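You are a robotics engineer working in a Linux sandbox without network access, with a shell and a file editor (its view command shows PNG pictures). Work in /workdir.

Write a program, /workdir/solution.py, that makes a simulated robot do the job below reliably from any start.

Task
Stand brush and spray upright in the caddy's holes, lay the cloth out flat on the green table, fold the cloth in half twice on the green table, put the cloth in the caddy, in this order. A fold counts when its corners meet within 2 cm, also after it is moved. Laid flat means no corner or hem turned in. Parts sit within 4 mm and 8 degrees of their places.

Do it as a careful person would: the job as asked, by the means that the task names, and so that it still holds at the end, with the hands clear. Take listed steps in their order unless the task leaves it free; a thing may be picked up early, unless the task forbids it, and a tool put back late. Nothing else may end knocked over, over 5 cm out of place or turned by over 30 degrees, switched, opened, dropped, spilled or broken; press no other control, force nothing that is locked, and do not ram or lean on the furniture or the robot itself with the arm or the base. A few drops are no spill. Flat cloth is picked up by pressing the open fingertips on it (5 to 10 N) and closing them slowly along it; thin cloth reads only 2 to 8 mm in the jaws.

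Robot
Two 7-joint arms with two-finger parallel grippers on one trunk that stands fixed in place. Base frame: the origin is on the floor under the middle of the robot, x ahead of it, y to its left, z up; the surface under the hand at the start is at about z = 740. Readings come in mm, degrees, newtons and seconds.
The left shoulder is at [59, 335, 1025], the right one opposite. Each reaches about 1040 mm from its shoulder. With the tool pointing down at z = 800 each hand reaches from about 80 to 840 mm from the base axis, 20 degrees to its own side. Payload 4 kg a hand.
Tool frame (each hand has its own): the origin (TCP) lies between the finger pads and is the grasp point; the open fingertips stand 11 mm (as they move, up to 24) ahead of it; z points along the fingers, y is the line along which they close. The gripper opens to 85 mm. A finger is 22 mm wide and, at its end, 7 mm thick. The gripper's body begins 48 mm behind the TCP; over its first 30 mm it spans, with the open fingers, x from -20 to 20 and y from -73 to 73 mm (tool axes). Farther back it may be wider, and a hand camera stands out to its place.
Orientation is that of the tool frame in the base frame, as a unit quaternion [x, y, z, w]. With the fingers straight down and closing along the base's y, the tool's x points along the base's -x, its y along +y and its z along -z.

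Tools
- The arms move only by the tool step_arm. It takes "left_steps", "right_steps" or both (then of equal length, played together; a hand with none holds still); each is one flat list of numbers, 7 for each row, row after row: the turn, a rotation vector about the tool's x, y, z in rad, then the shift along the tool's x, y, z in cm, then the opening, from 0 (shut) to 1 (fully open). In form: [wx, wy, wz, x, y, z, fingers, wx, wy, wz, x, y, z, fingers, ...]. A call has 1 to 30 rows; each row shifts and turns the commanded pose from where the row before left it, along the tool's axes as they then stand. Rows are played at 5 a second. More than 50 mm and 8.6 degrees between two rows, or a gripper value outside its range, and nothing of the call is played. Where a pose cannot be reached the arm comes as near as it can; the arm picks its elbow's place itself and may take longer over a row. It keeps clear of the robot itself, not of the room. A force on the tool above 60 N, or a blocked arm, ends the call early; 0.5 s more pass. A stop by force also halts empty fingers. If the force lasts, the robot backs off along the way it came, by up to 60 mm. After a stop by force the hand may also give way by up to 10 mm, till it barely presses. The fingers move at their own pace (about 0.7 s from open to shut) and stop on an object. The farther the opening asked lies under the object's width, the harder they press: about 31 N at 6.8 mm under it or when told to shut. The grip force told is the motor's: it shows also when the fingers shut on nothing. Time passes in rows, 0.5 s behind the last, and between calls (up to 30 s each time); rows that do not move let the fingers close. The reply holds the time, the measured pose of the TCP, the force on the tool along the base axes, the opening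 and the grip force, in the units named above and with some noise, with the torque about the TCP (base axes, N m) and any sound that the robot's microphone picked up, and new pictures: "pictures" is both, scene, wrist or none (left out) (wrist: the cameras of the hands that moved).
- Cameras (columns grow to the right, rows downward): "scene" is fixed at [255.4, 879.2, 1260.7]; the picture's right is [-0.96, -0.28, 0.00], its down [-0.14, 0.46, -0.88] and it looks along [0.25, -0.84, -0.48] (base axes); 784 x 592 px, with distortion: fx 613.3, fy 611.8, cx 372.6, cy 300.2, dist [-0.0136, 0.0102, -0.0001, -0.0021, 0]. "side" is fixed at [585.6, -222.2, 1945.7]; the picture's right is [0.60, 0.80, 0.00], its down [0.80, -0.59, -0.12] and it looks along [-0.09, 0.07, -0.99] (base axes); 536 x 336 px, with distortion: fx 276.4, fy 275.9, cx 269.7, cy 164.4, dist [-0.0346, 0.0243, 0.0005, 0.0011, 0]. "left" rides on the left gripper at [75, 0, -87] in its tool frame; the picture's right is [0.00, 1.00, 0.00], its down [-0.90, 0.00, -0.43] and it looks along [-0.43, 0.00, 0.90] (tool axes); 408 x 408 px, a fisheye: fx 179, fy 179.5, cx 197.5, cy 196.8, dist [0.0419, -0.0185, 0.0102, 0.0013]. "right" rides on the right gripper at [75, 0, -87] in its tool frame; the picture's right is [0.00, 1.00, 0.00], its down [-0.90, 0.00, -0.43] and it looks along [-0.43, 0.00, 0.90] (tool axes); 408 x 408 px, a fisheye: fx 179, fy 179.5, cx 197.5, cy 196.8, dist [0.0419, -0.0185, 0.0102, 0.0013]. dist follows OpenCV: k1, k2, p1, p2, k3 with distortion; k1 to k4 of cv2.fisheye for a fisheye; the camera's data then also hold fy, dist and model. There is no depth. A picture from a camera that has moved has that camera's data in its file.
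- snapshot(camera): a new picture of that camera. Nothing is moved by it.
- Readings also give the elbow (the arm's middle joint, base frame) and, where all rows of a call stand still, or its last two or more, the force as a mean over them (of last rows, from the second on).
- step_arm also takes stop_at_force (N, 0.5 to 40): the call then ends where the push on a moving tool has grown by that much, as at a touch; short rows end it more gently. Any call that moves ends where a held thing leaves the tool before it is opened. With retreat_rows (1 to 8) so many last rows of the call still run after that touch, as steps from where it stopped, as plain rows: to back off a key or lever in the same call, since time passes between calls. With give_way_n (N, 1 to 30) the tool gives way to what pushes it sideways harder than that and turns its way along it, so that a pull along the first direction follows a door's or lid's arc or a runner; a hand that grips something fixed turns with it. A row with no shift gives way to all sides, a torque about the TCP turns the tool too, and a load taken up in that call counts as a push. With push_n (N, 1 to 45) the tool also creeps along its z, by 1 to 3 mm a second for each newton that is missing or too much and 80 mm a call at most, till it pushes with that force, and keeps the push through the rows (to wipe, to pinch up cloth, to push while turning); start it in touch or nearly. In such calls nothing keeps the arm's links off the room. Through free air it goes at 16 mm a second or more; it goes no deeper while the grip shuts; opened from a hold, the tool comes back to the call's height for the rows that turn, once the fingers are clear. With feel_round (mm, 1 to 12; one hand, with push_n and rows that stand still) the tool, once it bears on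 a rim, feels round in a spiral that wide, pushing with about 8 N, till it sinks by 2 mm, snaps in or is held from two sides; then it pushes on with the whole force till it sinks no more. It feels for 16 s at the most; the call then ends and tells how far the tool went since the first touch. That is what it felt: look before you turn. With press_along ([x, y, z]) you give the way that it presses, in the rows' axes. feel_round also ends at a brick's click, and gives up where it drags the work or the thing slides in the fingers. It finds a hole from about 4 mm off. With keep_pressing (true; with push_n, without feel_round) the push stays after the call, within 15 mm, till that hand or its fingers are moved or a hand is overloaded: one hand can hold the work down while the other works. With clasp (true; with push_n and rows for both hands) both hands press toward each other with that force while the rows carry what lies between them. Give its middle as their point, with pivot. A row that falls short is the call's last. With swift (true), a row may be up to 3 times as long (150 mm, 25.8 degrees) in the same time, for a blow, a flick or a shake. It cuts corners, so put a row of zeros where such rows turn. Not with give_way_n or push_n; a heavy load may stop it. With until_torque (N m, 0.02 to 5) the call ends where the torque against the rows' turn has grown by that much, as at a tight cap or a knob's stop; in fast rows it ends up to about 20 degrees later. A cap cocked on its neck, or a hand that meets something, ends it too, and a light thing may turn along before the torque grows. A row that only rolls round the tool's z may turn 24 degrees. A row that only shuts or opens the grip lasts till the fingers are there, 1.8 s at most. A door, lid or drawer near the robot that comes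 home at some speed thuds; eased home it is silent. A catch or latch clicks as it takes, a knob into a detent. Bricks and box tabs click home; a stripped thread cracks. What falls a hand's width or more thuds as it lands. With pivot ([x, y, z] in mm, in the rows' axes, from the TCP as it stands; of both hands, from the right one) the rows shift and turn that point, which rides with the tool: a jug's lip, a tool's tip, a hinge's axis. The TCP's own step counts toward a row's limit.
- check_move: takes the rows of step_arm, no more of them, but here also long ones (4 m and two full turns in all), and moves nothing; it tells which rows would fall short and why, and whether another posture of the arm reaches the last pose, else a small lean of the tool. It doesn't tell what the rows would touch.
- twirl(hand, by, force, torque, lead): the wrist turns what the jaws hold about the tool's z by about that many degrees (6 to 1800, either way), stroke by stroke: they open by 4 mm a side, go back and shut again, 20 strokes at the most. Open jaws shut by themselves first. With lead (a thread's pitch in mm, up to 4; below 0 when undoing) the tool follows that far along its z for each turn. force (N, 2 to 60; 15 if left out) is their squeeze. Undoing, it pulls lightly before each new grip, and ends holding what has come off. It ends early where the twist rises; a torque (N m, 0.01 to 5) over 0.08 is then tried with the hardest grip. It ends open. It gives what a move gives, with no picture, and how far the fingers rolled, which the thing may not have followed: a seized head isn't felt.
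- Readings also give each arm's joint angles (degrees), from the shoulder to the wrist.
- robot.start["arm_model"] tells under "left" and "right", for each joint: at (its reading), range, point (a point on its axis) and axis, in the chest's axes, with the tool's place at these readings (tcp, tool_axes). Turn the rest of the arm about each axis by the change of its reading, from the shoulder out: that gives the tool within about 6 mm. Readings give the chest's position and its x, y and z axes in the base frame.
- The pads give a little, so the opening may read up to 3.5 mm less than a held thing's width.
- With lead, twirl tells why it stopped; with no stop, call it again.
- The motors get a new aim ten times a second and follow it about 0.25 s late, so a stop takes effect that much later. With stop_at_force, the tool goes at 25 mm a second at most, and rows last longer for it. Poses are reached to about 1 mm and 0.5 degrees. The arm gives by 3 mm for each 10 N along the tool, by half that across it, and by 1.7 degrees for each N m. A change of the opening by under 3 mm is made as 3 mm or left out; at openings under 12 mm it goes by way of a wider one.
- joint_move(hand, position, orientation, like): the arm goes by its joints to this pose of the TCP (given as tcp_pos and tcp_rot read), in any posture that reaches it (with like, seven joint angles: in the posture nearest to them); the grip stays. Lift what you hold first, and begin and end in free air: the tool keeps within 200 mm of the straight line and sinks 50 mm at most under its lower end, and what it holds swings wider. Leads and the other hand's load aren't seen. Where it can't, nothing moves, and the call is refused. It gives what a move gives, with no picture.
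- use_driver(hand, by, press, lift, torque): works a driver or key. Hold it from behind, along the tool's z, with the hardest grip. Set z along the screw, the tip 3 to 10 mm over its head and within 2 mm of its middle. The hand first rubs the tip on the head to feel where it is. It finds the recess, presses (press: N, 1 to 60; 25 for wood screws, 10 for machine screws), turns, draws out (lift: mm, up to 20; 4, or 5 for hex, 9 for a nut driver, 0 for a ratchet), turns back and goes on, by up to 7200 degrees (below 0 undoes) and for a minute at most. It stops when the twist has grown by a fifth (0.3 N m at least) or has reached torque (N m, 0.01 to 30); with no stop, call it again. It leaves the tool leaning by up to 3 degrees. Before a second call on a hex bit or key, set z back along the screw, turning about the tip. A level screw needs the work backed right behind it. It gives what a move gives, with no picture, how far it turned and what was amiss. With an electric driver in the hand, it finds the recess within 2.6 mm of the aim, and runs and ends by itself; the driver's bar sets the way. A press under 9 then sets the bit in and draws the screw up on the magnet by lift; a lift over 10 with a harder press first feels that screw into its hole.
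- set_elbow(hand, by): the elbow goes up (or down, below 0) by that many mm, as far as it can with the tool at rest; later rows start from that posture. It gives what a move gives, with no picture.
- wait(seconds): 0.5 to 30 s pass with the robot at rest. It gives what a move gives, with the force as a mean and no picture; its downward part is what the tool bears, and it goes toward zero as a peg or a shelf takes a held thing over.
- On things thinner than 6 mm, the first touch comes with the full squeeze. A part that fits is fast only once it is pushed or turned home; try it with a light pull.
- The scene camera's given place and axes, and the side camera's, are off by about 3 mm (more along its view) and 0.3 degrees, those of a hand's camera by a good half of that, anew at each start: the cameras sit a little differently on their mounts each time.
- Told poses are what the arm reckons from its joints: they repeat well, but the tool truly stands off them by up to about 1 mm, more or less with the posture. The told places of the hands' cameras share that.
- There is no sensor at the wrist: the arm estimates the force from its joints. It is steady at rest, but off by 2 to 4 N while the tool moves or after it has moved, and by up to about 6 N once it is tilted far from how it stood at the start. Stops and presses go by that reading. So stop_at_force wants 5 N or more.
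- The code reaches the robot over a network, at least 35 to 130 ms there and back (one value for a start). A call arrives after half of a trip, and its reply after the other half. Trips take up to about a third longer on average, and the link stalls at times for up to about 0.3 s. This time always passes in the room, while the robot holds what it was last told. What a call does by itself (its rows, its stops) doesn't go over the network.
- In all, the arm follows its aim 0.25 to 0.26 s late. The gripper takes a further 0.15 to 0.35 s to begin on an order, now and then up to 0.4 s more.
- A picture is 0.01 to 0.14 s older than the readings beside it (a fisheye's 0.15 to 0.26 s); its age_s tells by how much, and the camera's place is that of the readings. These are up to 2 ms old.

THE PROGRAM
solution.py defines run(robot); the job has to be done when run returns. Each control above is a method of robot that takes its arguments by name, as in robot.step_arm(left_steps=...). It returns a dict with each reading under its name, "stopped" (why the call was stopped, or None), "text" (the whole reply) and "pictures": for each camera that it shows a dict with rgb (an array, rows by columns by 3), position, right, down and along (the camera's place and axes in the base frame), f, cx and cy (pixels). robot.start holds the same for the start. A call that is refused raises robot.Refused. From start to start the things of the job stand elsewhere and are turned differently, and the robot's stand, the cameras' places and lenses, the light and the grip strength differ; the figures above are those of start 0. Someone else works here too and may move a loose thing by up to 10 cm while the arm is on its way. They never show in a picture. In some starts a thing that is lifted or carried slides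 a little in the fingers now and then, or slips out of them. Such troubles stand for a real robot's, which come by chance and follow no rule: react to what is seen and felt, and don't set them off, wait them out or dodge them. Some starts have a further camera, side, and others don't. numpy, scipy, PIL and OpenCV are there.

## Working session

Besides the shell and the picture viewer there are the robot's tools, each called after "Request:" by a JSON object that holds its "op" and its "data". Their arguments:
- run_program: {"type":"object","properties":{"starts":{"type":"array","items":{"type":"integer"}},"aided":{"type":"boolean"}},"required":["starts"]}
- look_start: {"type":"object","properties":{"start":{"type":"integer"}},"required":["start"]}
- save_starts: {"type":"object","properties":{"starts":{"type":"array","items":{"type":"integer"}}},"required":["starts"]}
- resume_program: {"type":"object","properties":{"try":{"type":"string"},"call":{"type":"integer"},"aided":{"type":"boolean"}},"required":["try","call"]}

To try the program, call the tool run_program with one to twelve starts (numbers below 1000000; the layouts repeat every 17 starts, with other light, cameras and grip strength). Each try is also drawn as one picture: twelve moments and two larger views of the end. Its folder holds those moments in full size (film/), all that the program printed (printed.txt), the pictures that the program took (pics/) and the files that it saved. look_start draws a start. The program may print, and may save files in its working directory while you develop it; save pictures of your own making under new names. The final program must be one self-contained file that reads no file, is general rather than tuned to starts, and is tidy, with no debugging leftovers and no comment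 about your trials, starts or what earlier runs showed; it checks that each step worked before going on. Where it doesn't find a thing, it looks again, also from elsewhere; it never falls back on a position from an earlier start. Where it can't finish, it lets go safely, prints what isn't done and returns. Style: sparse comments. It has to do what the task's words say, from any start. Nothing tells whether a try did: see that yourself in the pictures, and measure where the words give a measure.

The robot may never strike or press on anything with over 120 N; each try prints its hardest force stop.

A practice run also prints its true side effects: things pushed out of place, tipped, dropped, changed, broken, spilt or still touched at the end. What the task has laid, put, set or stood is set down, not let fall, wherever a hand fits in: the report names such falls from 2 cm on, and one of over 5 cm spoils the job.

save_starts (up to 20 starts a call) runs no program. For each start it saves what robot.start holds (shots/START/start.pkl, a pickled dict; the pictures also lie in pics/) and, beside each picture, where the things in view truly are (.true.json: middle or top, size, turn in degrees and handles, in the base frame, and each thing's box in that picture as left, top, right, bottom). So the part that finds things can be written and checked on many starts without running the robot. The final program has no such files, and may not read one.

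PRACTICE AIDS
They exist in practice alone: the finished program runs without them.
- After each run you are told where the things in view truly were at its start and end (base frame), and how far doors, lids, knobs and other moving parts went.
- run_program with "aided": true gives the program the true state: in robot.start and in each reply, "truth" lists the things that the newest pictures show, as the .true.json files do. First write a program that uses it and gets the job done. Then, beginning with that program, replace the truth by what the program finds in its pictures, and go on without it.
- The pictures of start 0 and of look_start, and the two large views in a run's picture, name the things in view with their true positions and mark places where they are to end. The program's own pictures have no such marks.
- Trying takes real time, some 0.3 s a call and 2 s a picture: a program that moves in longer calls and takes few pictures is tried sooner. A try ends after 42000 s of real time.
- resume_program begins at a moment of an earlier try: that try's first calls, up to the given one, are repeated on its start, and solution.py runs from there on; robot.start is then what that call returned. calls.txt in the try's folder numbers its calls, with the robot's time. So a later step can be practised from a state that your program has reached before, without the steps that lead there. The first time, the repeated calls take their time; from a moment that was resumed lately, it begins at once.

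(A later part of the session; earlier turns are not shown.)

```bash
cd /workdir/dev; cat hands.py job.py dbg.py
```

```text
# ---------------------------------------------------------------- what all steps share

class Trouble(Exception):
    pass


class Bench(Arms):
    """The robot at its table."""
    caddy = None

    def tip(self, h):
        return self.p[h] + TIP * self.R[h][:, 2]

    def holds(self, h):
        return self.w[h] == 0 and self.width(h) > 0.5

    def on_table(self, xy, margin=0):
        return self.near + margin < xy[0] < self.far - margin and self.right + margin < xy[1] < self.left - margin

    def park(self, h):
        at = vec(400, self.mid + OUT[h] * 330, TOP + 300)
        return to(at, vec(pick_yaw(h, at, 180 + OUT[h] * 60, now=self.a[h][0]), 0, 0))

    def camera_over(self, h, xy, height, yaw, lean=0):
        lens = pose_rot((yaw, lean, 0)) @ vec(75, 0, -87 - TIP)
        return tip_to(h, P(xy, TOP + height) - lens, yaw, 85, toward(yaw) * lean)

    def rise(self, hands, height):
        low = {h: to(P(self.p[h], TOP + height)) for h in hands if self.p[h][2] < TOP + height - 10}
        return [low] if low else []

    def raise_elbows(self):
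        for h in HANDS:
            if abs(self.last[h + "_joint angles"][2]) > 15:
                self.read(self.robot.set_elbow(hand=h, by=200))

    def untangle(self, h):
        """Bring an empty arm whose wrist has flipped or whose elbow has sunk back to its plain posture."""
        joints = self.last[h + "_joint angles"]
        if joints[5] < 0 or abs(joints[2]) > 50:
            self.move(*self.rise([h], 110), {h: self.park(h)})
            try:
                reply = self.robot.joint_move(hand=h, position=self.p[h].tolist(), like=[5 * OUT[h], 10, 0, 100, 0, 70, -90],
                                              orientation=Rot.from_matrix(pose_rot((INWARD[h], 0, 0))).as_quat().tolist())
            except self.robot.Refused:
                return
            self.a[h] = vec(INWARD[h], 0, 0)
            self.read(reply)

    def look_around(self, turn=0):
        """Pictures of the whole table, from other places at each turn."""
        x, y = ((530, 0), (620, 60), (440, -50))[turn % 3]
        self.move(*self.rise(HANDS, 220), {"left": self.camera_over("left", vec(x - 30, y + 200), 470, 270),
                                           "right": self.camera_over("right", vec(x, y - 320), 470, 90)}, REST)
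        self.sights = [Sight(self.look(name)) for name in ("right", "left", "scene")]

    def find_caddy(self, sights, again=False):
        """Finds the caddy anew, or with again only where it seems moved; gives the picture that shows it."""
        for sight in sights:
            if again and share_seen([sight], self.caddy.solids()) > 0.85:
                return sight
            caddy = self.caddy and self.caddy.refit(sight)
            if not caddy or share_seen([sight], caddy.solids()) < 0.8:
                caddy = Caddy.find(sight, (self.near, self.far, self.right, self.left))
            if caddy:
                self.caddy, self.mid = caddy, max(0, caddy.centre[1] + Caddy.HALF + 215)
                return sight

    def find_fixtures(self):
        for turn in range(3):
            self.look_around(turn)
            edges = find_table(self.sights[:2])
            if edges:
                self.near, self.far, self.right, self.left = edges
                sight = self.find_caddy(self.sights[:2])
                if sight:
                    break
        else:
            raise Trouble("the table or the caddy is not to be seen")
        bores = {side: find_hole(sight.cam, self.caddy.hole(side), np.arange(11, 20, 0.5))[1] for side in (1, -1)}
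        narrow = min(bores, key=bores.get)
        self.side = {BRUSH: narrow, SPRAY: -narrow}
        log("table", edges, "caddy", self.caddy.centre, self.caddy.yaw, bores, "true", T(self.robot, "green table")["top"], T(self.robot, "caddy")["centre"])  #D


# ---------------------------------------------------------------- the job

class Job(ItemWork, Smoothing, Folding):
    STEPS = ("stand the brush in the caddy", "stand the spray in the caddy", "lay the cloth out flat",
             "fold the cloth in half", "fold the cloth a second time", "put the cloth in the caddy")
    done = 0
    cap = 650  #D

    def stage(self, s):
        """How many of the cloth's four steps its outline bears out."""
        corners, stray = s.quad()
        sides = np.sort(np.linalg.norm(corners - np.roll(corners, 1, 0), axis=1))
        skew = abs(norm(corners[0] - corners[2]) - norm(corners[1] - corners[3]))
        tc = np.array(self.robot.cloth["own_corners"]) if self.robot.cloth else np.zeros((4, 3))  #D
        gaps = np.sort([norm(tc[i] - tc[j]) for i in range(4) for j in range(i)]).round()  #D
        log("   stage? area %.3f stray %.1f skew %.1f whole %s" % (s.area / SIDE ** 2, stray, skew, s.whole), sides, "gaps", gaps, "open", self.robot.cloth and self.robot.cloth["lies_open"])  #D
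        if not s.whole:
            return 0
        if s.area > 0.6 * SIDE ** 2: log("   slack", [round(SIDE - norm(p - q)) for p, _, q in s.chords()[::2]], [round(b[2]) for b in s.blunt_corners()])  #D
        if s.area > 0.925 * SIDE ** 2 and stray < 14 and skew < 30:
            shortest = min(norm(end - start) for end, _, start in s.chords())
            return int(shortest > SIDE - 18 - self.relaid and all(missing < 6 for *_, missing in s.blunt_corners()))
        ease = self.ease()
        if sides[0] > 132 and sides[1] < 161.5 + ease and SIDE - 18 < sides[2] and sides[3] < SIDE + 16 and stray < 20:
            return 2
        if s.area > 0.2 * SIDE ** 2 and sides[3] < 174 + ease and all(self.caddy.room(p) < 0 for p in corners):
            return 4
        return 3 * (sides[0] > 135 and sides[3] < 169 + ease and stray < 20)

    def stand_items(self):
        self.raise_elbows()
        self.find_fixtures()
        self.places = {item: self.locate(item) for item in (BRUSH, SPRAY)}
        sights = self.sights
        for item in self.places:
            self.sights = sights
            self.stand_in_hole(item)
            self.done += 1

    def do_cloth(self, stage=0):
        at = vec(480, self.mid + 120 * (not stage))
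        while self.last["time"] < 1600 + 100 * stage:
            s = self.survey(at, (1.5, 3, 6, 10)[stage])
            seen = self.stage(s)
            stage = seen if seen <= stage + 1 else 0
            self.done, at, stroke = 2 + stage, s.centre, self.pick_stroke(s)
            if self.robot.t > self.cap + 150 * (stage > 0) and stage < 4:  #D
                note(self, "end%d" % stage, s)  #D
                raise Trouble("cap")  #D
            if stage == 4:
                note(self, "end4", s)  #D
                return
            if stroke:
                note(self, "wipe", s, lines=[stroke[:3]])  #D
                log("   stroke", "%d@%d" % (stroke[3], heading(stroke[2] - stroke[1])))  #D
                self.smooth(*stroke)
                stage = 0
            elif stage and self.edge is None:
                self.take_bearings(s)
            else:
                at = (self.open_out, self.halve, self.quarter, self.stow)[stage](s)
            self.put_down()
        raise Trouble("the cloth would not take its shape")

    def check_items(self):
        for item in (BRUSH, SPRAY):
            if not self.in_hole(item):
                self.stand_in_hole(item)

    def clear_hands(self):
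        self.put_down()
        self.move(*self.rise(HANDS, 200), {h: self.park(h) for h in HANDS})


def run(robot):
    robot = Spy(robot)  #D
    job = Job(robot)
    job.doubling = 1 if K % 2 else -1  #D
    try:
        job.stand_items()
        job.do_cloth()
        job.check_items()
    except (Trouble, robot.Refused) as trouble:
        log("TROUBLE", trouble)  #D
        print(f"Stopped, as {trouble}. Not done: {'; '.join(Job.STEPS[job.done:]) or 'the last check'}.")
    try:
        job.clear_hands()
    except robot.Refused as refusal:
        print(f"The hands are not clear: {refusal}")
    log("end real", _time.time() - _T0, "t", robot.t, "done", job.done)  #D


import time as _time, pickle as _pickle, os as _os
_LOG = open("log.txt", "a")
_N = [0]
SHOW = []
_T0 = _time.time()
try:
    K = int(_os.getcwd().split("start")[-1].split("_")[0])
except ValueError:
    K = 0
np.set_printoptions(precision=1, suppress=True, linewidth=200)


def log(*a):
    print(*[("%.2f" % x if isinstance(x, float) else x) for x in a], file=_LOG, flush=True)


def T(rb, name):
    return rb.things.get(name) or {"top": [0, 0, 0], "centre": [0, 0, 0], "tilt": None}


def true_item(rb, item):
    t = T(rb, "dusting brush" if item.name == "brush" else "screen spray")
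    return t["centre"], t["tilt"]


class Spy:
    def __init__(self, robot):
        self._r, self.start, self.Refused = robot, robot.start, robot.Refused
        self.n, self.t, self.things = 0, 0, {}
        self.learn(robot.start)

    def learn(self, r):
        for t in (r.get("truth") or []):
            if "centre" in t or t["name"] != "caddy":
                self.things[t["name"]] = t
        self.cloth = self.things.get("cloth")

    def __getattr__(self, name):
        f = getattr(self._r, name)

        def call(**k):
            r = f(**k)
            self.n += 1
            self.t = r.get("time", self.t)
            if name == "snapshot":
                self.learn(r)
            elif name != "check_move":
                extra = [l for l in r["text"].split("\n") if not l.startswith(("left_", "right_", "chest", "time")) and "joints allow" not in l]
                hs = [h for h in HANDS if h + "_steps" in k or k.get("hand") == h]
                log(f"  #{self.n} t={self.t}", {a: b for a, b in k.items() if not a.endswith("steps")} or "",
                    *[f"| {h[0]} {r[h+'_tcp_pos']} F{r[h+'_force']} w{r[h+'_width']} g{r[h+'_grasp_force']} j{[round(j) for j in r[h+'_joint angles']]}" for h in hs], *[e[:220] for e in extra])
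            return r
        return call


def peek(job, tag, cam="scene"):
    job.robot.snapshot(camera=cam)
    t = job.robot.cloth
    if t:
        log("   peek", tag, job.robot.n, [[round(x, 1) for x in c] for c in t["own_corners"]], "top", t["top_z"], "tip", job.tip("right"))


def note(job, tag, s=None, marks=(), lines=()):
    rb = job.robot
    t = rb.cloth
    _N[0] += 1
    log(f"== {_N[0]:02d} {tag} call={rb.n} t={rb.t} real={_time.time()-_T0:.0f}", "" if not t else f"true {[[round(x) for x in c] for c in t['own_corners']]} top {t['top_z']} open {t['lies_open']}")
    if SHOW:
        ims = []
        for f, m, tips in SHOW:
            im = np.ascontiguousarray(np.clip(f, 0, 255).astype(np.uint8)[..., ::-1])
            cv2.drawContours(im, cv2.findContours(m.astype(np.uint8), cv2.RETR_EXTERNAL, cv2.CHAIN_APPROX_NONE)[0], -1, (0, 255, 255), 1)
            for c in tips:
                cv2.circle(im, (int(c[0]), int(c[1])), 5, (0, 0, 255), 1)
            ims.append(im)
        cv2.imwrite(f"{_N[0]:02d}_{tag}.png", np.hstack(ims))
        SHOW.clear()
    if s is not None:
        im = np.ascontiguousarray(np.clip(s.image * 1.2, 0, 255).astype(np.uint8)[..., ::-1])
        px = lambda p: tuple(int(round(x)) for x in (np.array(p[:2]) - s.origin)[::-1])
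        if s.area:
            for q in s.corners:
                cv2.circle(im, px(q.tip), 4, (0, 0, 255) if q.worth > 0.5 else (0, 200, 255) if q.worth > 0.15 else (128, 128, 128), 1)
            log("     area %.3f whole %s" % (s.area / 9e4, s.whole), *[f"[{q.tip} a{q.angle:.0f} r{q.runs} b{q.blunt:.1f} w{q.worth:.2f}]" for q in s.corners if q.worth > 0.1])
        for c in (t["own_corners"] if t else []):
            cv2.drawMarker(im, px(c), (255, 255, 255), cv2.MARKER_CROSS, 7)
        for a, b, c in lines:
            cv2.circle(im, px(a), 6, (255, 0, 255), 2)
            cv2.arrowedLine(im, px(b), px(c), (255, 0, 255), 2)
        for g, y in marks:
            d = toward(y[0])
            for sg in (1, -1):
                cv2.line(im, px(g + perp(d) * sg * 17 - d * 11), px(g + perp(d) * sg * 17 + d * 11), (255, 0, 255), 3)
        cv2.imwrite(f"{_N[0]:02d}_{tag}.png", im[::-1, ::-1])
```

```bash
cd /workdir/dev; sed -n 1,260p cloth.py
```

```text
# ---------------------------------------------------------------- handling the cloth

def jaws(xy, height, a, w):
    """Pose that puts the middle between the fingertips at a place; open fingers are shorter."""
    return to(P(xy, TOP + height + abs(a[1]) / 5) - (TIP - 13 * (w / 85) ** 2.6) * pose_rot(a)[:, 2], a, w)


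class Edge:
    """A stretch of the cloth between both hands."""

    def __init__(self, arms):
        left, right = (arms.tip(h)[:2] for h in HANDS)
        self.centre, self.span = (left + right) / 2, norm(left - right)
        self.line = 90 + wrap(heading(left - right) - 90)
        self.yaws = {h: arms.a[h][0] - self.line for h in HANDS}

    def at(self, centre, height, roll=0, line=90, span=None):
        """Leg that holds it level, the left hand toward line, with the wrists rolled ahead."""
        d = toward(line)
        tips = {h: P(centre + OUT[h] * d * (span or self.span) / 2, TOP + height) for h in HANDS}
        return {h: tip_to(h, tip, within_wrist(h, tip, self.yaws[h] + line), lean=perp(d) * roll) for h, tip in tips.items()}

    def lift(self, goal, height, span=None):
        """Legs that raise it and square it up on the way to a place."""
        return [self.at(self.centre + (goal - self.centre) * t, height * share, line=self.line + (90 - self.line) * t,
                        span=self.span + ((span or self.span) - self.span) * min(1, 2 * t))
                for t, share in ((0.03, 0.3), (0.15, 0.85), (0.4, 1), (0.7, 1), (1, 1))]


class ClothHands(Bench):
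    camera_error, doubted, last_held = vec(0, 0, 0), False, vec(1, 0)

    def true_look(self, h):
        cam = self.look(h)
        cam.p -= self.R[h] @ self.camera_error * (h == "left")
        return cam

    def shape(self, h, z=1.5):
        return Shape(self.true_look(h), (self.near - 40, self.far, self.right, self.left + 70), TOP + z)

    def view(self, h, xy, height=420, yaw=180, z=1.5, lean=0):
        """The cloth from above, by one hand's camera; an idle hand goes out of the way."""
        idle, f = [k for k in HANDS if not self.holds(k)], other(h)
        apart = [{f: to(self.park(f)["p"])}] if f in idle and norm(self.p[h] - self.p[f]) < 230 else []
        self.move(*self.rise(idle, 110), *apart,
                  {k: self.camera_over(k, xy, height, yaw, lean) if k == h else self.park(k) for k in idle}, REST)
        return self.shape(h, z)

    def survey(self, at, z):
        for h in HANDS:
            self.untangle(h)
        for elsewhere in (vec(480, self.mid + 200), self.caddy.centre, vec(660, self.mid)):
            for _ in range(2):
                s = self.view("left" if at[1] > -100 else "right", at, z=z)
                if not s.area or (s.whole and norm(s.centre - at) < 130):
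                    break
                at = s.centre
            if s.area:
                self.find_caddy([Sight(self.look("right"))], again=True)
                return s
            at = elsewhere
        raise Trouble("the cloth is not to be seen")

    def grip_at(self, h, xy, yaw, pitch=0, then=None, step=180):
        """Place and angles for a pinch; None where the hand does not get to it."""
        holes = [self.caddy.hole(side) for side in (1, -1)]
        if not self.on_table(xy, 15) or min(norm(xy - p) for p in holes) < 85:
            return None
        yaw = pick_yaw(h, xy, yaw, step, then, INWARD[h], holes)
        ways = (vec(yaw, pitch + p, 0) for p in sorted(range(-15, 16, 5), key=abs))
        return next(((xy, a) for a in ways if in_reach(h, P(xy, TOP), a)), None)

    def approach(self, grips, width, pile=0, seen=None):
        """Bring the open fingertips just over the cloth, unless it has left where it was seen."""
        def at(height):
            return {h: jaws(xy, height, a, width) for h, (xy, a) in grips.items()}
        idle, first = [h for h in HANDS if not self.holds(h)], next(iter(grips))
        self.move(*self.rise(idle, 70), {**{h: self.park(h) for h in idle}, **at(110 if seen else 80)}, REST if seen else at(pile + 22))
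        if seen:
            self.doubted = not self.doubted and self.shape(first).beyond(seen, grips[first][0]) > 700
            if self.doubted:
                log("   moved!")  #D
                return False
            self.move(at(pile + 22))
        self.move({**at(pile + 4), "speed": 100})
        return True

    def shut(self, hands, lift=0):
        self.move({h: to(self.p[h] + UP * lift) for h in hands}, {h: to(w=5) for h in hands}, {h: to(w=0) for h in hands})
        # The jaws squeeze from their first touch on, so a wad that gives way is held weakly.
        weak = [h for h in hands if self.holds(h) and self.last[h + "_grasp_force"] < 10]
        if weak:
            log("   weak", *["%.1f:%d" % (self.width(h), self.last[h + "_grasp_force"]) for h in weak])  #D
            self.move({h: to(w=self.width(h) + 4) for h in weak}, {h: to(w=0) for h in weak})
        log("   pinched", *["%.1f:%d" % (self.width(h), self.last[h + "_grasp_force"]) for h in hands])  #D
        return all(map(self.holds, hands))

    def pinch(self, grips, pile=0, seen=None):
        """Press the open fingertips on the cloth and close them along it."""
        if not self.approach(grips, 40, pile, seen):
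            return False
        self.move(*[{h: to(w=w) for h in grips} for w in (40, 40, *np.linspace(40, 10 + 0.75 * pile, 6))], push_n=7)
        return self.shut(grips, 3.5)

    def let_go(self, hands, width=26):
        self.move({h: to(w=width) for h in hands}, {"rows": 2}, {h: to(self.p[h] - self.R[h][:, 2] * 55) for h in hands}, speed=120)

    def put_down(self):
        """Lower whatever the hands hold to the table and let it go."""
        shut = [h for h in HANDS if self.w[h] == 0]
        high = [h for h in shut if self.holds(h) and self.tip(h)[2] > TOP + 30]
        if high:
            self.move(*self.rise(shut, 110), {h: tip_to(h, vec(480, self.mid + OUT[h] * 90, TOP + 20), self.a[h][0]) for h in high})
        if shut:
            self.let_go(shut)

    def draw(self, edge, path, speed, y=0):
        """Take an edge through places (from the table's near edge, height, roll); tells whether it is still held."""
        if all(map(self.holds, HANDS)):
            self.move(*[edge.at(vec(self.near + x, self.mid + y), *pose) for x, *pose in path], speed=speed)
        return all(map(self.holds, HANDS))

    def comb_place(self, h):
        return vec(self.near - 60, self.mid + OUT[h] * 140)

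    @staticmethod
    def comb(hang, roll=0):
        """A path that draws a hanging hem over the table's near edge, so that no corner lands pointing ahead."""
        return [(-62, hang + 20, roll), (-60, hang + 2, roll), (-25, hang - 42, roll), (60, hang - 53, roll)]


class Unfolding(ClothHands):
    tried, strokes, relaid, doubling = (), (), 0, -1

    def reach_in(self, h, point, aim, back, w=None):
        """Pose of a nearly level hand, camera below, that stands back from a point."""
        yaw = INWARD[h] + OUT[h] * aim
        a = leaned(yaw, toward(yaw) * 76)
        return to(point - back * pose_rot(a)[:, 2], a, w)

    def sight_tip(self, h, top, height):
        """Find the lowest corner of the hanging cloth from two sides."""
        views = []
        for _ in range(4):
            self.move({h: self.reach_in(h, P(top, height + 50), (-25, 15)[len(views)], 125, 85)}, REST)
            cam = self.look(h)
            tips = hanging_tips(cam, top)
            was, height = height, np.clip(tips[0][2] if tips else height + 90, TOP + 100, top[2] - 170)
            if tips and height < was + 45:
                views.append((cam.p, tips))
            if len(views) == 2:
                return lowest_tip(views, top), height
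        return None, height

    def catch_corner(self, h):
        """Let the cloth hang from hand h and take its lowest corner with the other hand."""
        f, here = other(h), self.tip(h)
        top, height = vec(520, self.mid + (25 if h == "left" else -15), TOP + 520), TOP + 170
        legs = [{h: tip_to(h, top, INWARD[h]), f: self.reach_in(f, P(top, height + 50), -25, 125, 85)}, {"rows": 3}]
        if here[2] < TOP + 300:
            over = here if here[1] < self.mid - 170 else (here + top) / 2
            legs.insert(0, {h: tip_to(h, P(over, TOP + 350), (self.a[h][0] + INWARD[h]) / 2),
                            f: to(vec(480, self.mid + OUT[f] * 270, TOP + 270), (INWARD[f], 0, 0), 85)})
        self.move(*legs)
        for back in (8, -4, -4):
            if not self.holds(h):
                break
            tip, height = self.sight_tip(f, top, height)
            note(self, "hang")  #D
            log("   tip", tip)  #D
            if tip is not None:
                grip = tip + unit(top - tip) * 27
                self.move({f: self.reach_in(f, grip, 5, 80)}, {f: self.reach_in(f, grip, 5, back), "speed": 120}, {f: to(w=0)})
                if self.holds(f):
                    return self.holds(h)
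                self.move({f: to(w=85)}, {"rows": 1}, {f: self.reach_in(f, grip, 5, 125)})
        return False

    def stretch(self, edge, centre, height, most):
        """Move the hands apart till the edge is taut, and take that for its span."""
        self.move(edge.at(centre, height, span=most), stop_at_force=5, speed=25)
        edge.span = Edge(self).span - 5
        log("   taut", edge.span, "of", most)  #D

    def lay_doubled(self, h, way):
        """From a point in hand h and the corner below it, lay the cloth down doubled, so that a side corner shows."""
        f, edge = other(h), Edge(self)
        edge.yaws = {k: INWARD[k] - 90 for k in HANDS}
        span, middle = norm(self.tip(h) - self.p[f]), (self.tip(h) + self.tip(f)) / 2
        start, end = vec(480 if way > 0 else 720, self.mid + 10), max(345 - self.near, 60)
        legs = []
        for t in (1 / 3, 2 / 3):
            c, d = middle + (P(start, TOP + 290) - middle) * t, rot((1, 0, 0), -OUT[h] * 90 * t) @ UP * (span - 35) / 2
            legs.append({h: tip_to(h, c + d, INWARD[h]), f: tip_to(f, c - d, INWARD[f], lean=toward(INWARD[f]) * 76 * (1 - t))})
        self.move(*legs, edge.at(start, 290, span=span - 25))
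        if all(map(self.holds, HANDS)):
            self.stretch(edge, start, 290, span + 15)
        if way > 0:
            self.draw(edge, self.comb(230), 200, 10)
            self.draw(edge, [(150, 140), (235, 55), (285, 6)], 200, max(10, self.caddy.centre[1] + 410 - self.mid))
        else:
            run = start[0] - self.near - end
            self.draw(edge, [(end + run * t, z) for t, z in ((0.8, 256), (0.47, 147), (0.14, 41), (0, 6))], 200, 10)
        return self.holds(f) and self.tip(f)[2] < TOP + 20

    def lay_flat(self, way, span=None):
        """Lift the two held corners with the hem taut between them, and lay the cloth out behind them."""
        edge, end = Edge(self), max(325 - self.near, 85)
        start = vec(self.near + (60 if way > 0 else end + 395), self.mid)
        self.move(*edge.lift(start, 315, span or SIDE - 80), {"rows": 2})
        if span:
            edge.span = span
        elif all(map(self.holds, HANDS)):
            self.stretch(edge, start, 315, SIDE - 40)
        if way > 0:
            path = self.comb(278) + [(190, 175), (290, 70), (340, 26)]
        else:
            path = [(end + x, z) for x, z in ((390, 285), (305, 258), (175, 160), (55, 65), (0, 26))]
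        # The hem hangs below the fingers: a step back lays it down pointing outward.
        self.draw(edge, path, 200)
        self.draw(edge, [(path[-1][0] - 28 * way, 4)], 80)
        self.last_held, self.strokes = vec(way, 0), ()

    def corner_grip(self, s, h, tip, inward, then=None):
        depth = next((d for d in range(28, 58, 2) if s.footing(tip + inward * d, heading(inward), 40) > 0.7), 58)
        return self.grip_at(h, tip + inward * depth, heading(inward), then=then)

    def side_corner(self, s, h, way):
        """The corner at the end of the hem that runs from hand h."""
        here, k = self.tip(h)[:2], int(OUT[h] == way)
        corners = [q for q in s.corners if q.seen and 65 < q.angle < 108 and 205 < norm(here - q.tip) < SIDE + 5
                   and way * (here - q.tip)[0] > 100 and q.sides[k] @ unit(here - q.tip) > 0.9]
        return max(corners, key=lambda q: OUT[h] * heading((q.tip - here) * (-way, 1)), default=None)

    def unfold(self, h):
        """With some of the cloth in hand h, work toward two neighbouring corners and lay it out by them."""
        for _ in range(4):
            f, way = other(h), self.doubling
            if not self.catch_corner(h):
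                return
            span = norm(self.tip(h) - self.p[f])
            if span < 290:
                # Let go ahead of the level hand, or the cloth falls over it.
                ahead = self.p[f] + P(toward(INWARD[f]) * 0.7, 0.5) * span
                self.move({h: tip_to(h, ahead, INWARD[h])}, {h: to(w=40)}, {"rows": 2}, {h: self.park(h)})
            elif self.lay_doubled(h, way):
                middle, self.doubling = Edge(self).centre, -way
                self.let_go([h], 30)
                s = self.view(h, middle + (-140 * way, OUT[h] * 20 - 10), 330, 180 + OUT[h] * 45)
                corner = self.side_corner(s, f, way)
                grip = corner and self.corner_grip(s, h, corner.tip, corner.inward, then=(self.comb_place(h), -way * OUT[h] * 50))
                note(self, "tent" + "AB"[way > 0], s, [grip] if grip else [])  #D
                if grip and self.pinch({h: grip}):
                    return self.lay_flat(1)
                if grip:
                    self.let_go([h])
            else:
                return
```

```bash
cd /workdir/dev; sed -n 260,500p cloth.py
```

```text
                return
            h = f

    def hem_grips(self, s):
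        """Grips just inside two sound corners with a whole hem between them, the way to lay and the span."""
        if self.relaid > 3 or s.area < 0.62 * SIDE ** 2:
            return None
        found = []
        for p, q in ((p, q) for p in s.corners for q in s.corners if min(p.worth, q.worth) > 0.25):
            d, length = unit(q.tip - p.tip), norm(q.tip - p.tip)
            if not SIDE - 32 < length < SIDE + 12 or p.sides[0] @ d < 0.95 or q.sides[1] @ d > -0.95:
                continue
            way = 1 if d[1] > -0.2 else -1
            line, grips = 90 + wrap(heading(d * way) - 90), {}
            for h, c, along, across in (("right" if way > 0 else "left", p, *p.sides), ("left" if way > 0 else "right", q, *q.sides[::-1])):
                later = self.comb_place(h) if way > 0 else vec(340, self.mid + OUT[h] * 140)
                grips[h] = self.grip_at(h, c.tip + along * 14 + across * 30, line, then=(later, 90 - line))
            if all(grips.values()):
                worth = p.worth * q.worth + 0.1 * way + 0.2 * perp(d) @ self.last_held - max(0, SIDE - 4 - length) / 60
                found.append((worth, grips, way, np.clip(length, SIDE - 8, SIDE) - 28))
        return max(found, key=lambda x: x[0])[1:] if found else None

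    def any_grip(self, s):
        """A hand and its grip on the most promising corner of the outline."""
        found = []
        spots = [(q.tip, q.inward, q.worth + 0.1 * q.seen + norm(q.tip - s.centre) / 500) for q in s.corners]
        for tip, inward, worth in spots + [(s.centre + (28, 0), vec(-1, 0), -0.5)]:
            for h in HANDS:
                grip = self.corner_grip(s, h, tip, inward)
                if grip and abs(self.caddy.room(grip[0]) + 2) > 40:
                    again = sum(norm(grip[0] - xy) < 25 for xy in self.tried)
                    found.append((worth - norm(grip[0] - SHOULDER[h]) / 3000 - 0.5 * again, h, grip))
        if not found:
            raise Trouble("the cloth is out of reach")
        return max(found, key=lambda x: x[0])[1:]

    def open_out(self, s):
        hem = self.hem_grips(s)
        self.relaid = self.relaid + 1 if hem else 0
        if hem:
            note(self, "relay%d" % hem[1], s, hem[0].values())  #D
            if self.pinch(hem[0]):
                self.lay_flat(*hem[1:])
        else:
            h, grip = self.any_grip(s)
            self.tried += (grip[0],)
            note(self, "first", s, [grip])  #D
            if self.pinch({h: grip}, pile=10 * (self.caddy.room(grip[0]) < 0)):
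                self.unfold(h)
        return vec(self.near + 270, self.mid)


class Smoothing(Unfolding):
    def free_for_finger(self, xy):
        return self.on_table(xy, 12) and self.caddy.room(xy) > 28 and all(norm(xy - self.caddy.hole(k)) > 85 for k in (1, -1))

    def wiped_in_vain(self, end, out, slack):
        before = [was for at, way, was in self.strokes if way @ out > 0.9 and abs((end - at) @ perp(out)) < 60]
        return bool(before) and slack > before[-1] - 6

    def pick_stroke(self, s):
        """Where to hold, and from where to where to wipe, to take the most slack out of a spread cloth."""
        if s.area < 0.62 * SIDE ** 2 or len(self.strokes) > 9:
            return None
        lines = [(end, out, start + out * 25, 8, SIDE - norm(end - start)) for end, out, start in s.chords()]
        lines += [(end, out, end - out * 240, 26, 2.2 * missing) for end, out, missing in s.blunt_corners() if 6 <= missing < 11]
        most, blunt = max(slack for *_, slack in lines), max(missing for *_, missing in s.blunt_corners())
        turned_in = most > 75 or blunt > 12 or any(slack > 25 and self.wiped_in_vain(end, out, slack) for end, out, *_, slack in lines)
        if turned_in and self.hem_grips(s):
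            return None
        found = []
        for end, out, hold, inset, slack in lines:
            beyond = max((k for k in range(0, int(min(slack, 90)) + 1, 2) if self.free_for_finger(end + out * k)), default=0)
            hopeless = self.wiped_in_vain(end, out, slack) or (not 18 < slack < 40 and self.wiped_in_vain(end, -out, slack))
            if slack > (28 if turned_in else 13) and beyond > slack / 2 and self.free_for_finger(hold) and not hopeless:
                worth = slack + 12 * out @ self.last_held + norm(end - s.centre) / 5
                found.append((worth, hold, end - out * inset, end + out * beyond, slack))
        return max(found, key=lambda x: x[0], default=[0])[1:]

    def smooth(self, hold, start, end, slack):
        """One hand holds the cloth down while the other's fingertips wipe outward over the hem."""
        out, holes = unit(end - start), [self.caddy.hole(side) for side in (1, -1)]
        self.strokes += ((end, out, slack),)
        h = "left" if heading(start) > heading(hold) else "right"
        spots = {h: start, other(h): hold}
        yaws = {k: pick_yaw(k, xy, heading(out) + 90, now=self.a[k][0], shun=holes) for k, xy in spots.items()}

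        def at(height):
            return {k: tip_to(k, P(xy, TOP + height), yaws[k], 0) for k, xy in spots.items()}
        self.move(*self.rise(HANDS, 90), at(110), at(24), {**at(6), "speed": 100})
        if all(norm(self.tip(k) - P(xy, TOP + 6)) < 10 for k, xy in spots.items()):
            self.move({other(h): to(), "rows": 3}, push_n=15, keep_pressing=True)
            self.move({h: to(), "rows": 3}, {h: tip_to(h, P(end, TOP + 6), yaws[h])}, push_n=6, speed=80)
        self.move({h: to(self.p[h] + UP * 20)}, *self.rise(HANDS, 70), {k: to(w=40) for k in HANDS})


class Folding(ClothHands):
    """The left hand takes several layers at once by their faces, where they stand out over the table's left edge."""
    OVERHANG = 27
    edge = None

    def ease(self):
        """The longer the work has taken, the more millimetres are let pass."""
        return max(0, self.last["time"] - 700) / 120

    def take_bearings(self, s, h="left"):
        """The same view with the hand turned round tells how far its pictures are off; then find the left edge closely."""
        if s.centre[1] > -100:
            turned = self.view(h, s.centre, yaw=0)
            error = (turned.centre - s.centre) / 2 if turned.whole else vec(0, 0)
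            log("   camera", -error, "true", s.quad()[0].mean(0) - np.mean(self.robot.cloth["own_corners"], 0)[:2] if self.robot.cloth else "")  #D
            self.camera_error = self.R[h].T @ P(error * (norm(error) < 8), 0)
        near = vec(430, self.left)
        self.move({h: self.camera_over(h, near, 240, 160)}, REST)
        self.edge = vec(near[0], left_edge(self.true_look(h), near))
        log("   edge %.1f" % (self.edge[1] - T(self.robot, "green table")["top"][1] - 440))  #D

    def middle_grips(self, s, ends):
        d = unit(ends[0] - ends[1])
        return {h: self.grip_at(h, s.rim(p, -OUT[h] * d) - OUT[h] * d * 13, heading(d), then=(self.comb_place(h), wrap(90 - heading(d))))
                for h, p in zip(HANDS, ends)}

    def curls(self, s):
        """The ways out to the two corners that trailed, and their heights: raised, they seem farther out in a slanting view."""
        low = self.view("left", s.centre, 170, 90 + 90 * self.last_held[0], lean=30)
        outs = [out for out in s.diagonals() if low.area and out @ self.last_held < 0]
        note(self, "slant", low)  #D
        tc = np.array(self.robot.cloth["own_corners"]) if self.robot.cloth else np.zeros((4, 3))  #D
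        log("   raised?", *["%d:%.1f/%.1f" % (heading(d), (low.c @ d).max() - (s.c @ d).max(), tc[np.argmax(tc[:, :2] @ d), 2] - 741) for d in outs])  #D
        return [(out, max(2, (low.c @ out).max() - (s.c @ out).max())) for out in outs]

    def halve(self, s):
        """Pinch both ends of a middle line, lift the cloth till it hangs doubled and lay it down so."""
        curls = self.curls(s)

        def risk(ends):
            """The far right corner comes to lie undermost, where a curl matters least; the far left one on top."""
            left = ends[0] - ends[1]
            return norm([height * (0.8 if out @ perp(left) > 0 else 1.0 if out @ left > 0 else 0.3) for out, height in curls])
        lines = [ends for ends in s.middle_lines() if ends[0][1] > ends[1][1] - SIDE / 2 and risk(ends) < 8 + self.ease()]
        grips = next((g for g in (self.middle_grips(s, ends) for ends in sorted(lines, key=risk)) if all(g.values())), None)
        note(self, "halve", s, grips.values() if grips else [])  #D
        if not grips:
            return self.open_out(s)
        log("   line %d" % heading(grips["left"][0] - grips["right"][0]))  #D
        if self.pinch(grips, 0, s):
            edge = Edge(self)
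            self.move(*edge.lift(vec(self.near + 40, self.mid), 175))
            self.draw(edge, self.comb(142, 18) + [(150, 45, 25), (240, 12, 30)], 140)
        return vec(self.near + 180, self.mid)

    def slide(self, s, start, turn, end, pile, h="left"):
        """Press on the cloth with two fingertips and slide it to a place, turning it on the way."""
        if not self.approach({h: (start, vec(90 - turn, 0, 0))}, 50, pile, s):
            return False
        self.move({h: to(self.p[h] - UP * 5.5), "speed": 20})
        self.move({h: to(), "rows": 2}, {h: to(P(end, self.p[h][2]), (90, 0, 0))}, push_n=6, speed=110)
        self.move({h: to(self.p[h] + UP * 50)})
        return True

    def take_faces(self, x, pile, h="left"):
        """Scoop the drooping overhang up with the lower finger and shut the jaws on it."""
        a = leaned(180, toward(270) * 78)

        def at(out, lower, w):
            return {h: jaws(vec(x, self.edge[1] + out - w / 10), lower + w / 2, a, w)}
        aside = to(P((300, self.caddy.centre[1] - 230), TOP + 330), (INWARD[other(h)], 0, 0), 85)
        self.move({**at(70, 70, 60), other(h): aside}, at(55, -36, 60), {**at(10, -36, 60), "speed": 100})
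        self.move(at(9, -20, 46), at(5, -12, 36), at(6, -5, 26), at(7, -2, 18), at(7, -1, 12))
        peek(self, "scooped", h)  #D
        if self.shut([h]) and pile / 2 < self.width(h) < 12:
            return True
        self.move(at(7, -12, 30), {"rows": 2}, at(55, -12, 30), at(55, 100, 30))
        return False

    def take_at_edge(self, s, rim, out, along, pile, h="left"):
        """Slide the cloth till a place on its rim stands out over the edge, and grip that side so far from its near corner.
        Gives the outline there; where the grip fails, the cloth is drawn back onto the table."""
        if not self.slide(s, rim - out * (self.OVERHANG + 20), wrap(90 - heading(out)), self.edge - (0, 20), pile):
            return None
        for tried in (False, True):
            s = self.view(h, self.edge - (0, 90), 330, z=pile)
            note(self, "overhang", s)  #D
            if not s.area:
                return None
            near = s.side(90)[1]
            log("   over %.0f" % (near[1] - self.edge[1]), *["%.0f:%d" % (c[1] - self.edge[1], c[2] - TOP) for c in (self.robot.cloth or {}).get("own_corners", []) if c[1] > self.edge[1] - 40])  #D
            if not tried and 12 < near[1] - self.edge[1] < 60 and self.take_faces(near[0] + along, pile):
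                return s
        back = sum(s.side(270)) / 2 + (0, 45)
        self.slide(s, back, 0, back - (0, 90), pile)

    def quarter(self, s, h="left"):
        """Carry the strip's left end over onto its right end, landing low so that the corners keep their places."""
        far, near = s.side(90)
        length = norm(far + near - sum(s.side(270))) / 2
        note(self, "quarter", s)  #D
        s = self.take_at_edge(s, (near + far) / 2, perp(unit(far - near)), 75, 3)
        if s:
            tip, (to_near, to_far) = self.tip(h)[:2], s.side(270)
            along = unit(to_far - to_near)
            goal = to_near + along * 75
            log("   depth", length - norm(tip - goal))  #D
            goal += perp(along) * (length - norm(tip - goal) + 6)

            def at(share, height, lean):
                return self.held_at(tip + (goal - tip) * share, height, lean, heading(along) * share)
            self.move(at(0.03, 35, 62), at(0.2, 88, 40), at(0.5, 108, 18), at(0.78, 78, 5), at(0.95, 36, -5), speed=130)
            self.move(at(1, 17, -12), speed=80)
            self.move(at(1, 16, -50))
            peek(self, "down", h)  #D
            self.let_go([h], 16)
        return self.edge - (0, 210)

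    @staticmethod
    def held_at(xy, height, lean, yaw=0, h="left"):
        return {h: tip_to(h, P(xy, TOP + height), yaw + 180, lean=toward(yaw - 90) * lean)}

    def stow(self, s, h="left"):
        """Take the packet by its open hem, and lay it into the tray from the right wall on."""
        note(self, "stow", s)  #D
        fold, corner = s.side(180)
        along = unit(fold - corner)
        if not self.take_at_edge(s, corner + along * 70, perp(along), 66, 6):
            return self.edge - (0, 150)
        self.move(*[self.held_at(self.edge - (0, y), *pose) for y, *pose in ((12, 60, 45), (70, 150, 25), (120, 190, 20))], speed=150)
        self.move(self.held_at(self.caddy.at(0, 200), 190, 30))
        peek(self, "hung")  #D
        self.find_caddy([Sight(self.look(other(h)))], again=True)
        path = ((-128, 185, 40), (-126, 160, 40), (-88, 149, 38), (-40, 128, 36), (5, 90, 36), (40, 48, 38), (58, 22, 40))
        if self.holds(h):
            self.move(*[self.held_at(self.caddy.at(-10, left), *pose, self.caddy.yaw) for left, *pose in path], speed=140)
        peek(self, "in", "right")  #D
        return self.caddy.centre
```

```bash
cd /workdir/dev; cat geom.py hang.py mock7.py
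```

```text
TIP = 24.0


def P(xy, z):
    return vec(xy[0], xy[1], z)


def heading(d):
    return math.degrees(math.atan2(d[1], d[0]))


def toward(deg):
    return vec(math.cos(math.radians(deg)), math.sin(math.radians(deg)))


def wrap(deg):
    return (deg + 180) % 360 - 180


def perp(d):
    return vec(-d[1], d[0])


def other(h):
    return "right" if h == "left" else "left"


def leaned(yaw, lean):
    """Angles of a tool whose fingers point along the horizontal vector lean, by its length in degrees."""
    t = pose_rot((yaw, 0, 0)).T @ P(lean, 0)
    return vec(yaw, t[0], -t[1])


def in_reach(h, tip, a):
    z = pose_rot(a)[:, 2]
    d = tip - (310 + TIP) * z - P(SHOULDER[h], 1025)
    L = norm(d)
    if not 265 < L < 715:
        return False
    rise = math.asin(d[2] / L) - math.acos((L * L + 314 ** 2 - 421 ** 2) / (2 * L * 314))
    return P(unit(d[:2]) * math.cos(rise), math.sin(rise)) @ z > math.cos(math.radians(110))


def tip_to(h, tip, yaw, w=None, lean=(0, 0)):
    """Fingertips to a point; the tool leans outward or inward as far as the reach asks for."""
    out = unit(tip[:2] - SHOULDER[h])
    ways = (leaned(yaw, vec(*lean) + out * deg) for deg in sorted(range(-24, 64, 3), key=abs))
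    a = next((a for a in ways if in_reach(h, tip, a)), leaned(yaw, vec(*lean)))
    return to(tip - TIP * pose_rot(a)[:, 2], a, w)


def yaw_margin(h, xy, yaw):
    return 180 - abs(yaw - Arms.azimuth(h, xy) - 180)


def within_wrist(h, xy, yaw):
    middle = Arms.azimuth(h, xy) + 180
    return min(max(yaw, middle - 165), middle + 165)


def pick_yaw(h, xy, yaw, step=180, then=None, now=None, shun=()):
    """Of the equivalent yaws, one that keeps the camera off the shunned places and the wrist off its ends,
    also after a later (place, turn)."""
    def worth(y):
        m = yaw_margin(h, xy, y)
        if then is not None:
            m = min(m, yaw_margin(h, then[0], y + then[1]))
        blocked = any(norm(xy[:2] - toward(y) * 75 - p) < 60 for p in shun)
        return min(m, 30) - (0 if now is None else abs(y - now) / 20) + m / 100 - 25 * blocked
    return max((yaw % step + step * k for k in range(-360 // step, 720 // step)), key=worth)


def hanging_tips(cam, top):
    """The lowest tips of the cloth that hangs from top, on the upright plane through top that faces the camera."""
    side = perp(unit((top - cam.p)[:2]))
    S, Z = np.meshgrid(np.arange(-140.0, 140), np.arange(top[2] - 40, TOP - 40, -1))
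    pts = np.concatenate([top[:2] + S[..., None] * side, Z[..., None]], -1)
    uv = cam.project(pts).astype(np.float32)
    f = cv2.GaussianBlur(cv2.remap(cam.rgb, uv[..., 0], uv[..., 1], cv2.INTER_LINEAR), (0, 0), 1.2)
    r, g, b = np.moveaxis(f, -1, 0)
    blue = (blueness(f) > 0.055) & (g - r > 0.4 * (b - r)) & (b > 45)
    labels, n = ndimage.label(cv2.morphologyEx(blue.astype(np.uint8), cv2.MORPH_OPEN, disc(1)))
    sizes = np.bincount(labels.ravel())[1:]
    if not n or sizes.max() < 500:
        return []
    mask = labels == 1 + np.argmax(sizes)
    pale = ((b - r) / (r + g + b + 30) > 0.06) & (b > g) & (b > 70)
    mask = ndimage.binary_dilation(mask, np.array([[0, 0, 0], [0, 1, 0], [1, 1, 1]]), 45, pale)
    depth = np.where(mask.any(0), len(mask) - 1 - np.argmax(mask[::-1], 0), -1)
    tips = {}
    for c in np.argsort(-depth, kind="stable"):
        near = np.arange(max(0, c - 20), min(len(depth), c + 21))
        if depth[c] >= max(depth[near].max(), depth.max() - 45) and all(abs(c - k) > 20 for k in tips):
            tips[c] = pts[depth[c], int(near[depth[near] >= depth[c] - 3].mean())]
    SHOW.append((f, mask, [(c, depth[c]) for c in tips]))  #D
    return list(tips.values())


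def lowest_tip(views, top):
    """The lowest tip that two views, each a camera's place and the tips it sees, agree on."""
    (p, ps), (q, qs) = views
    found = []
    for u in (tip - p for tip in ps):
        for v in (tip - q for tip in qs):
            s, t = np.linalg.lstsq(np.array([u[:2], -v[:2]]).T, (q - p)[:2], rcond=None)[0]
            tip, higher = sorted((p + s * u, q + t * v), key=lambda x: x[2])
            if higher[2] - tip[2] < 45 and norm((tip - top)[:2]) < 130 and tip[2] > TOP + 60:
                found.append((higher[2] + 0.5 * (higher[2] - tip[2]) + 0.1 * norm((tip - top)[:2]), tip))
    return min(found, key=lambda x: x[0], default=[0, None])[1]
import sys,os
os.makedirs('/tmp/mk_start0',exist_ok=True); os.chdir('/tmp/mk_start0')
if os.path.exists('log.txt'): os.remove('log.txt')
exec(open('/workdir/solution.py').read())
sys.path.insert(0,'/workdir/dev'); import mock, json, glob
k=int(sys.argv[1]); variant=sys.argv[2]; K=int(sys.argv[3]) if len(sys.argv)>3 else 0
TT={t['name']:t for f in glob.glob(f'/workdir/shots/{k}/pics/*.true.json') for t in json.load(open(f))['things']}
tb=TT['green table']['top']
BLUE=(55,120,200)
def sq(c,a,b,turn=0):
    d=toward(turn); return [P(vec(*c)+d*i*a/2+perp(d)*j*b/2,741.5) for i,j in ((1,1),(-1,1),(-1,-1),(1,-1))]
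class Script:
    n=0; st=0; k=0; over=False
    def held(s,m,h): return 4.0
    def polys(s,m,cam):
        hi=[h for h in HANDS if m.w[h]==0 and m.p[h][2]>1200]
        if hi:
            t=m.p[hi[0]]+24*m.R[hi[0]][:,2]; return [([t,t+vec(60,0,-250),t+vec(0,0,-400),t+vec(-60,0,-250)],BLUE)]
        if any(m.w[h]==0 for h in HANDS) and s.st==0:
            if job.doubling<0:
                x=job.near+285; y=max(job.mid+10,job.caddy.centre[1]+410); return [([vec(x,y+190,741),vec(x-210,y,741),vec(x,y-190,741)],BLUE)]
            x=max(345,job.near+60); return [([vec(x,job.mid+200,741),vec(x+210,job.mid+10,741),vec(x,job.mid-180,741)],BLUE)]
        mid=job.mid; N=job.near
        c=vec(N+210,mid) if variant!='n' else vec(max(325,N+85)+150,mid)
        turn={'a':8,'r':-12,'s':0,'n':5}[variant]
        if s.over: return [(sq((430,job.edge[1]+27-(157 if s.st==2 else 78)),156,314 if s.st==2 else 156),BLUE)]
        if s.st==0: return [(sq((430,200 if variant!='r' else -60),150,120,20),BLUE)]
        if s.st==1 and s.k<4: return [(sq(c,280,315,turn) if variant!='s' else sq(c,315,280,turn),BLUE)]
        return [([None,sq((N+250 if variant!='n' else 520,mid),314,314,2),sq((N+170,mid),155,315),sq((430,job.left-210),156,156),sq(job.caddy.centre,155,155)][s.st],BLUE)]
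sc=Script(); rb=Spy(mock.Mock(k,Cam,sc)); rb.cloth=None; rb.learn=lambda r:None
def jm(hand,position,orientation,like):
    log('JOINT MOVE',hand,np.round(rb._r.arm[hand].q)); a=rb._r.arm[hand]; a.q=np.array(like,float); rb._r.R[hand]=Rot.from_quat(orientation).as_matrix(); a.go(rb._r.p[hand],rb._r.R[hand]); return rb._r.reply()
rb._r.joint_move=jm
job=Job(rb); job.stowed=False
job.near,job.far,job.right,job.left=tb[0]-345,tb[0]+345,tb[1]-440,tb[1]+440
job.caddy=Caddy(tb[0]-190,tb[1]-290,0); job.mid=max(0,job.caddy.centre[1]+107.5+215)
job.find_caddy=lambda s,again=False:True
job.move({"left": job.camera_over("left", vec(500, 200), 470, 270),"right": job.camera_over("right", vec(530, -320), 470, 90)})
def after(name,f):
    g=getattr(job,name)
    def w(*a):
        r=g(*a); f(); return r
    setattr(job,name,w)
def setst(n):
    def f(): sc.st=n; sc.k+=(n==1); sc.over=False
    return f
after('open_out',setst(1)); after('smooth',setst(1)); after('halve',setst(2)); after('quarter',setst(3)); after('stow',setst(4))
after('slide',lambda: setattr(sc,'over',True)); left_edge=lambda cam,near: near[1]; peek=lambda *a:None
job.cap=1e9; job.doubling=1 if K%2 else -1
if variant=='n': after('open_out',lambda: setattr(job,'last_held',vec(-1,0)))
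job.do_cloth()
print('table',tb,'t',rb.t)
for l in open('log.txt'):
    if 'MOCK' in l: print('   ',l.split('|')[0][:14],l[l.index('MOCK'):].strip())
    elif l.startswith('==') or 'JOINT' in l or 'moved' in l: print(l.split()[2] if l.startswith('==') else l.strip(),end=' ')
print()
```

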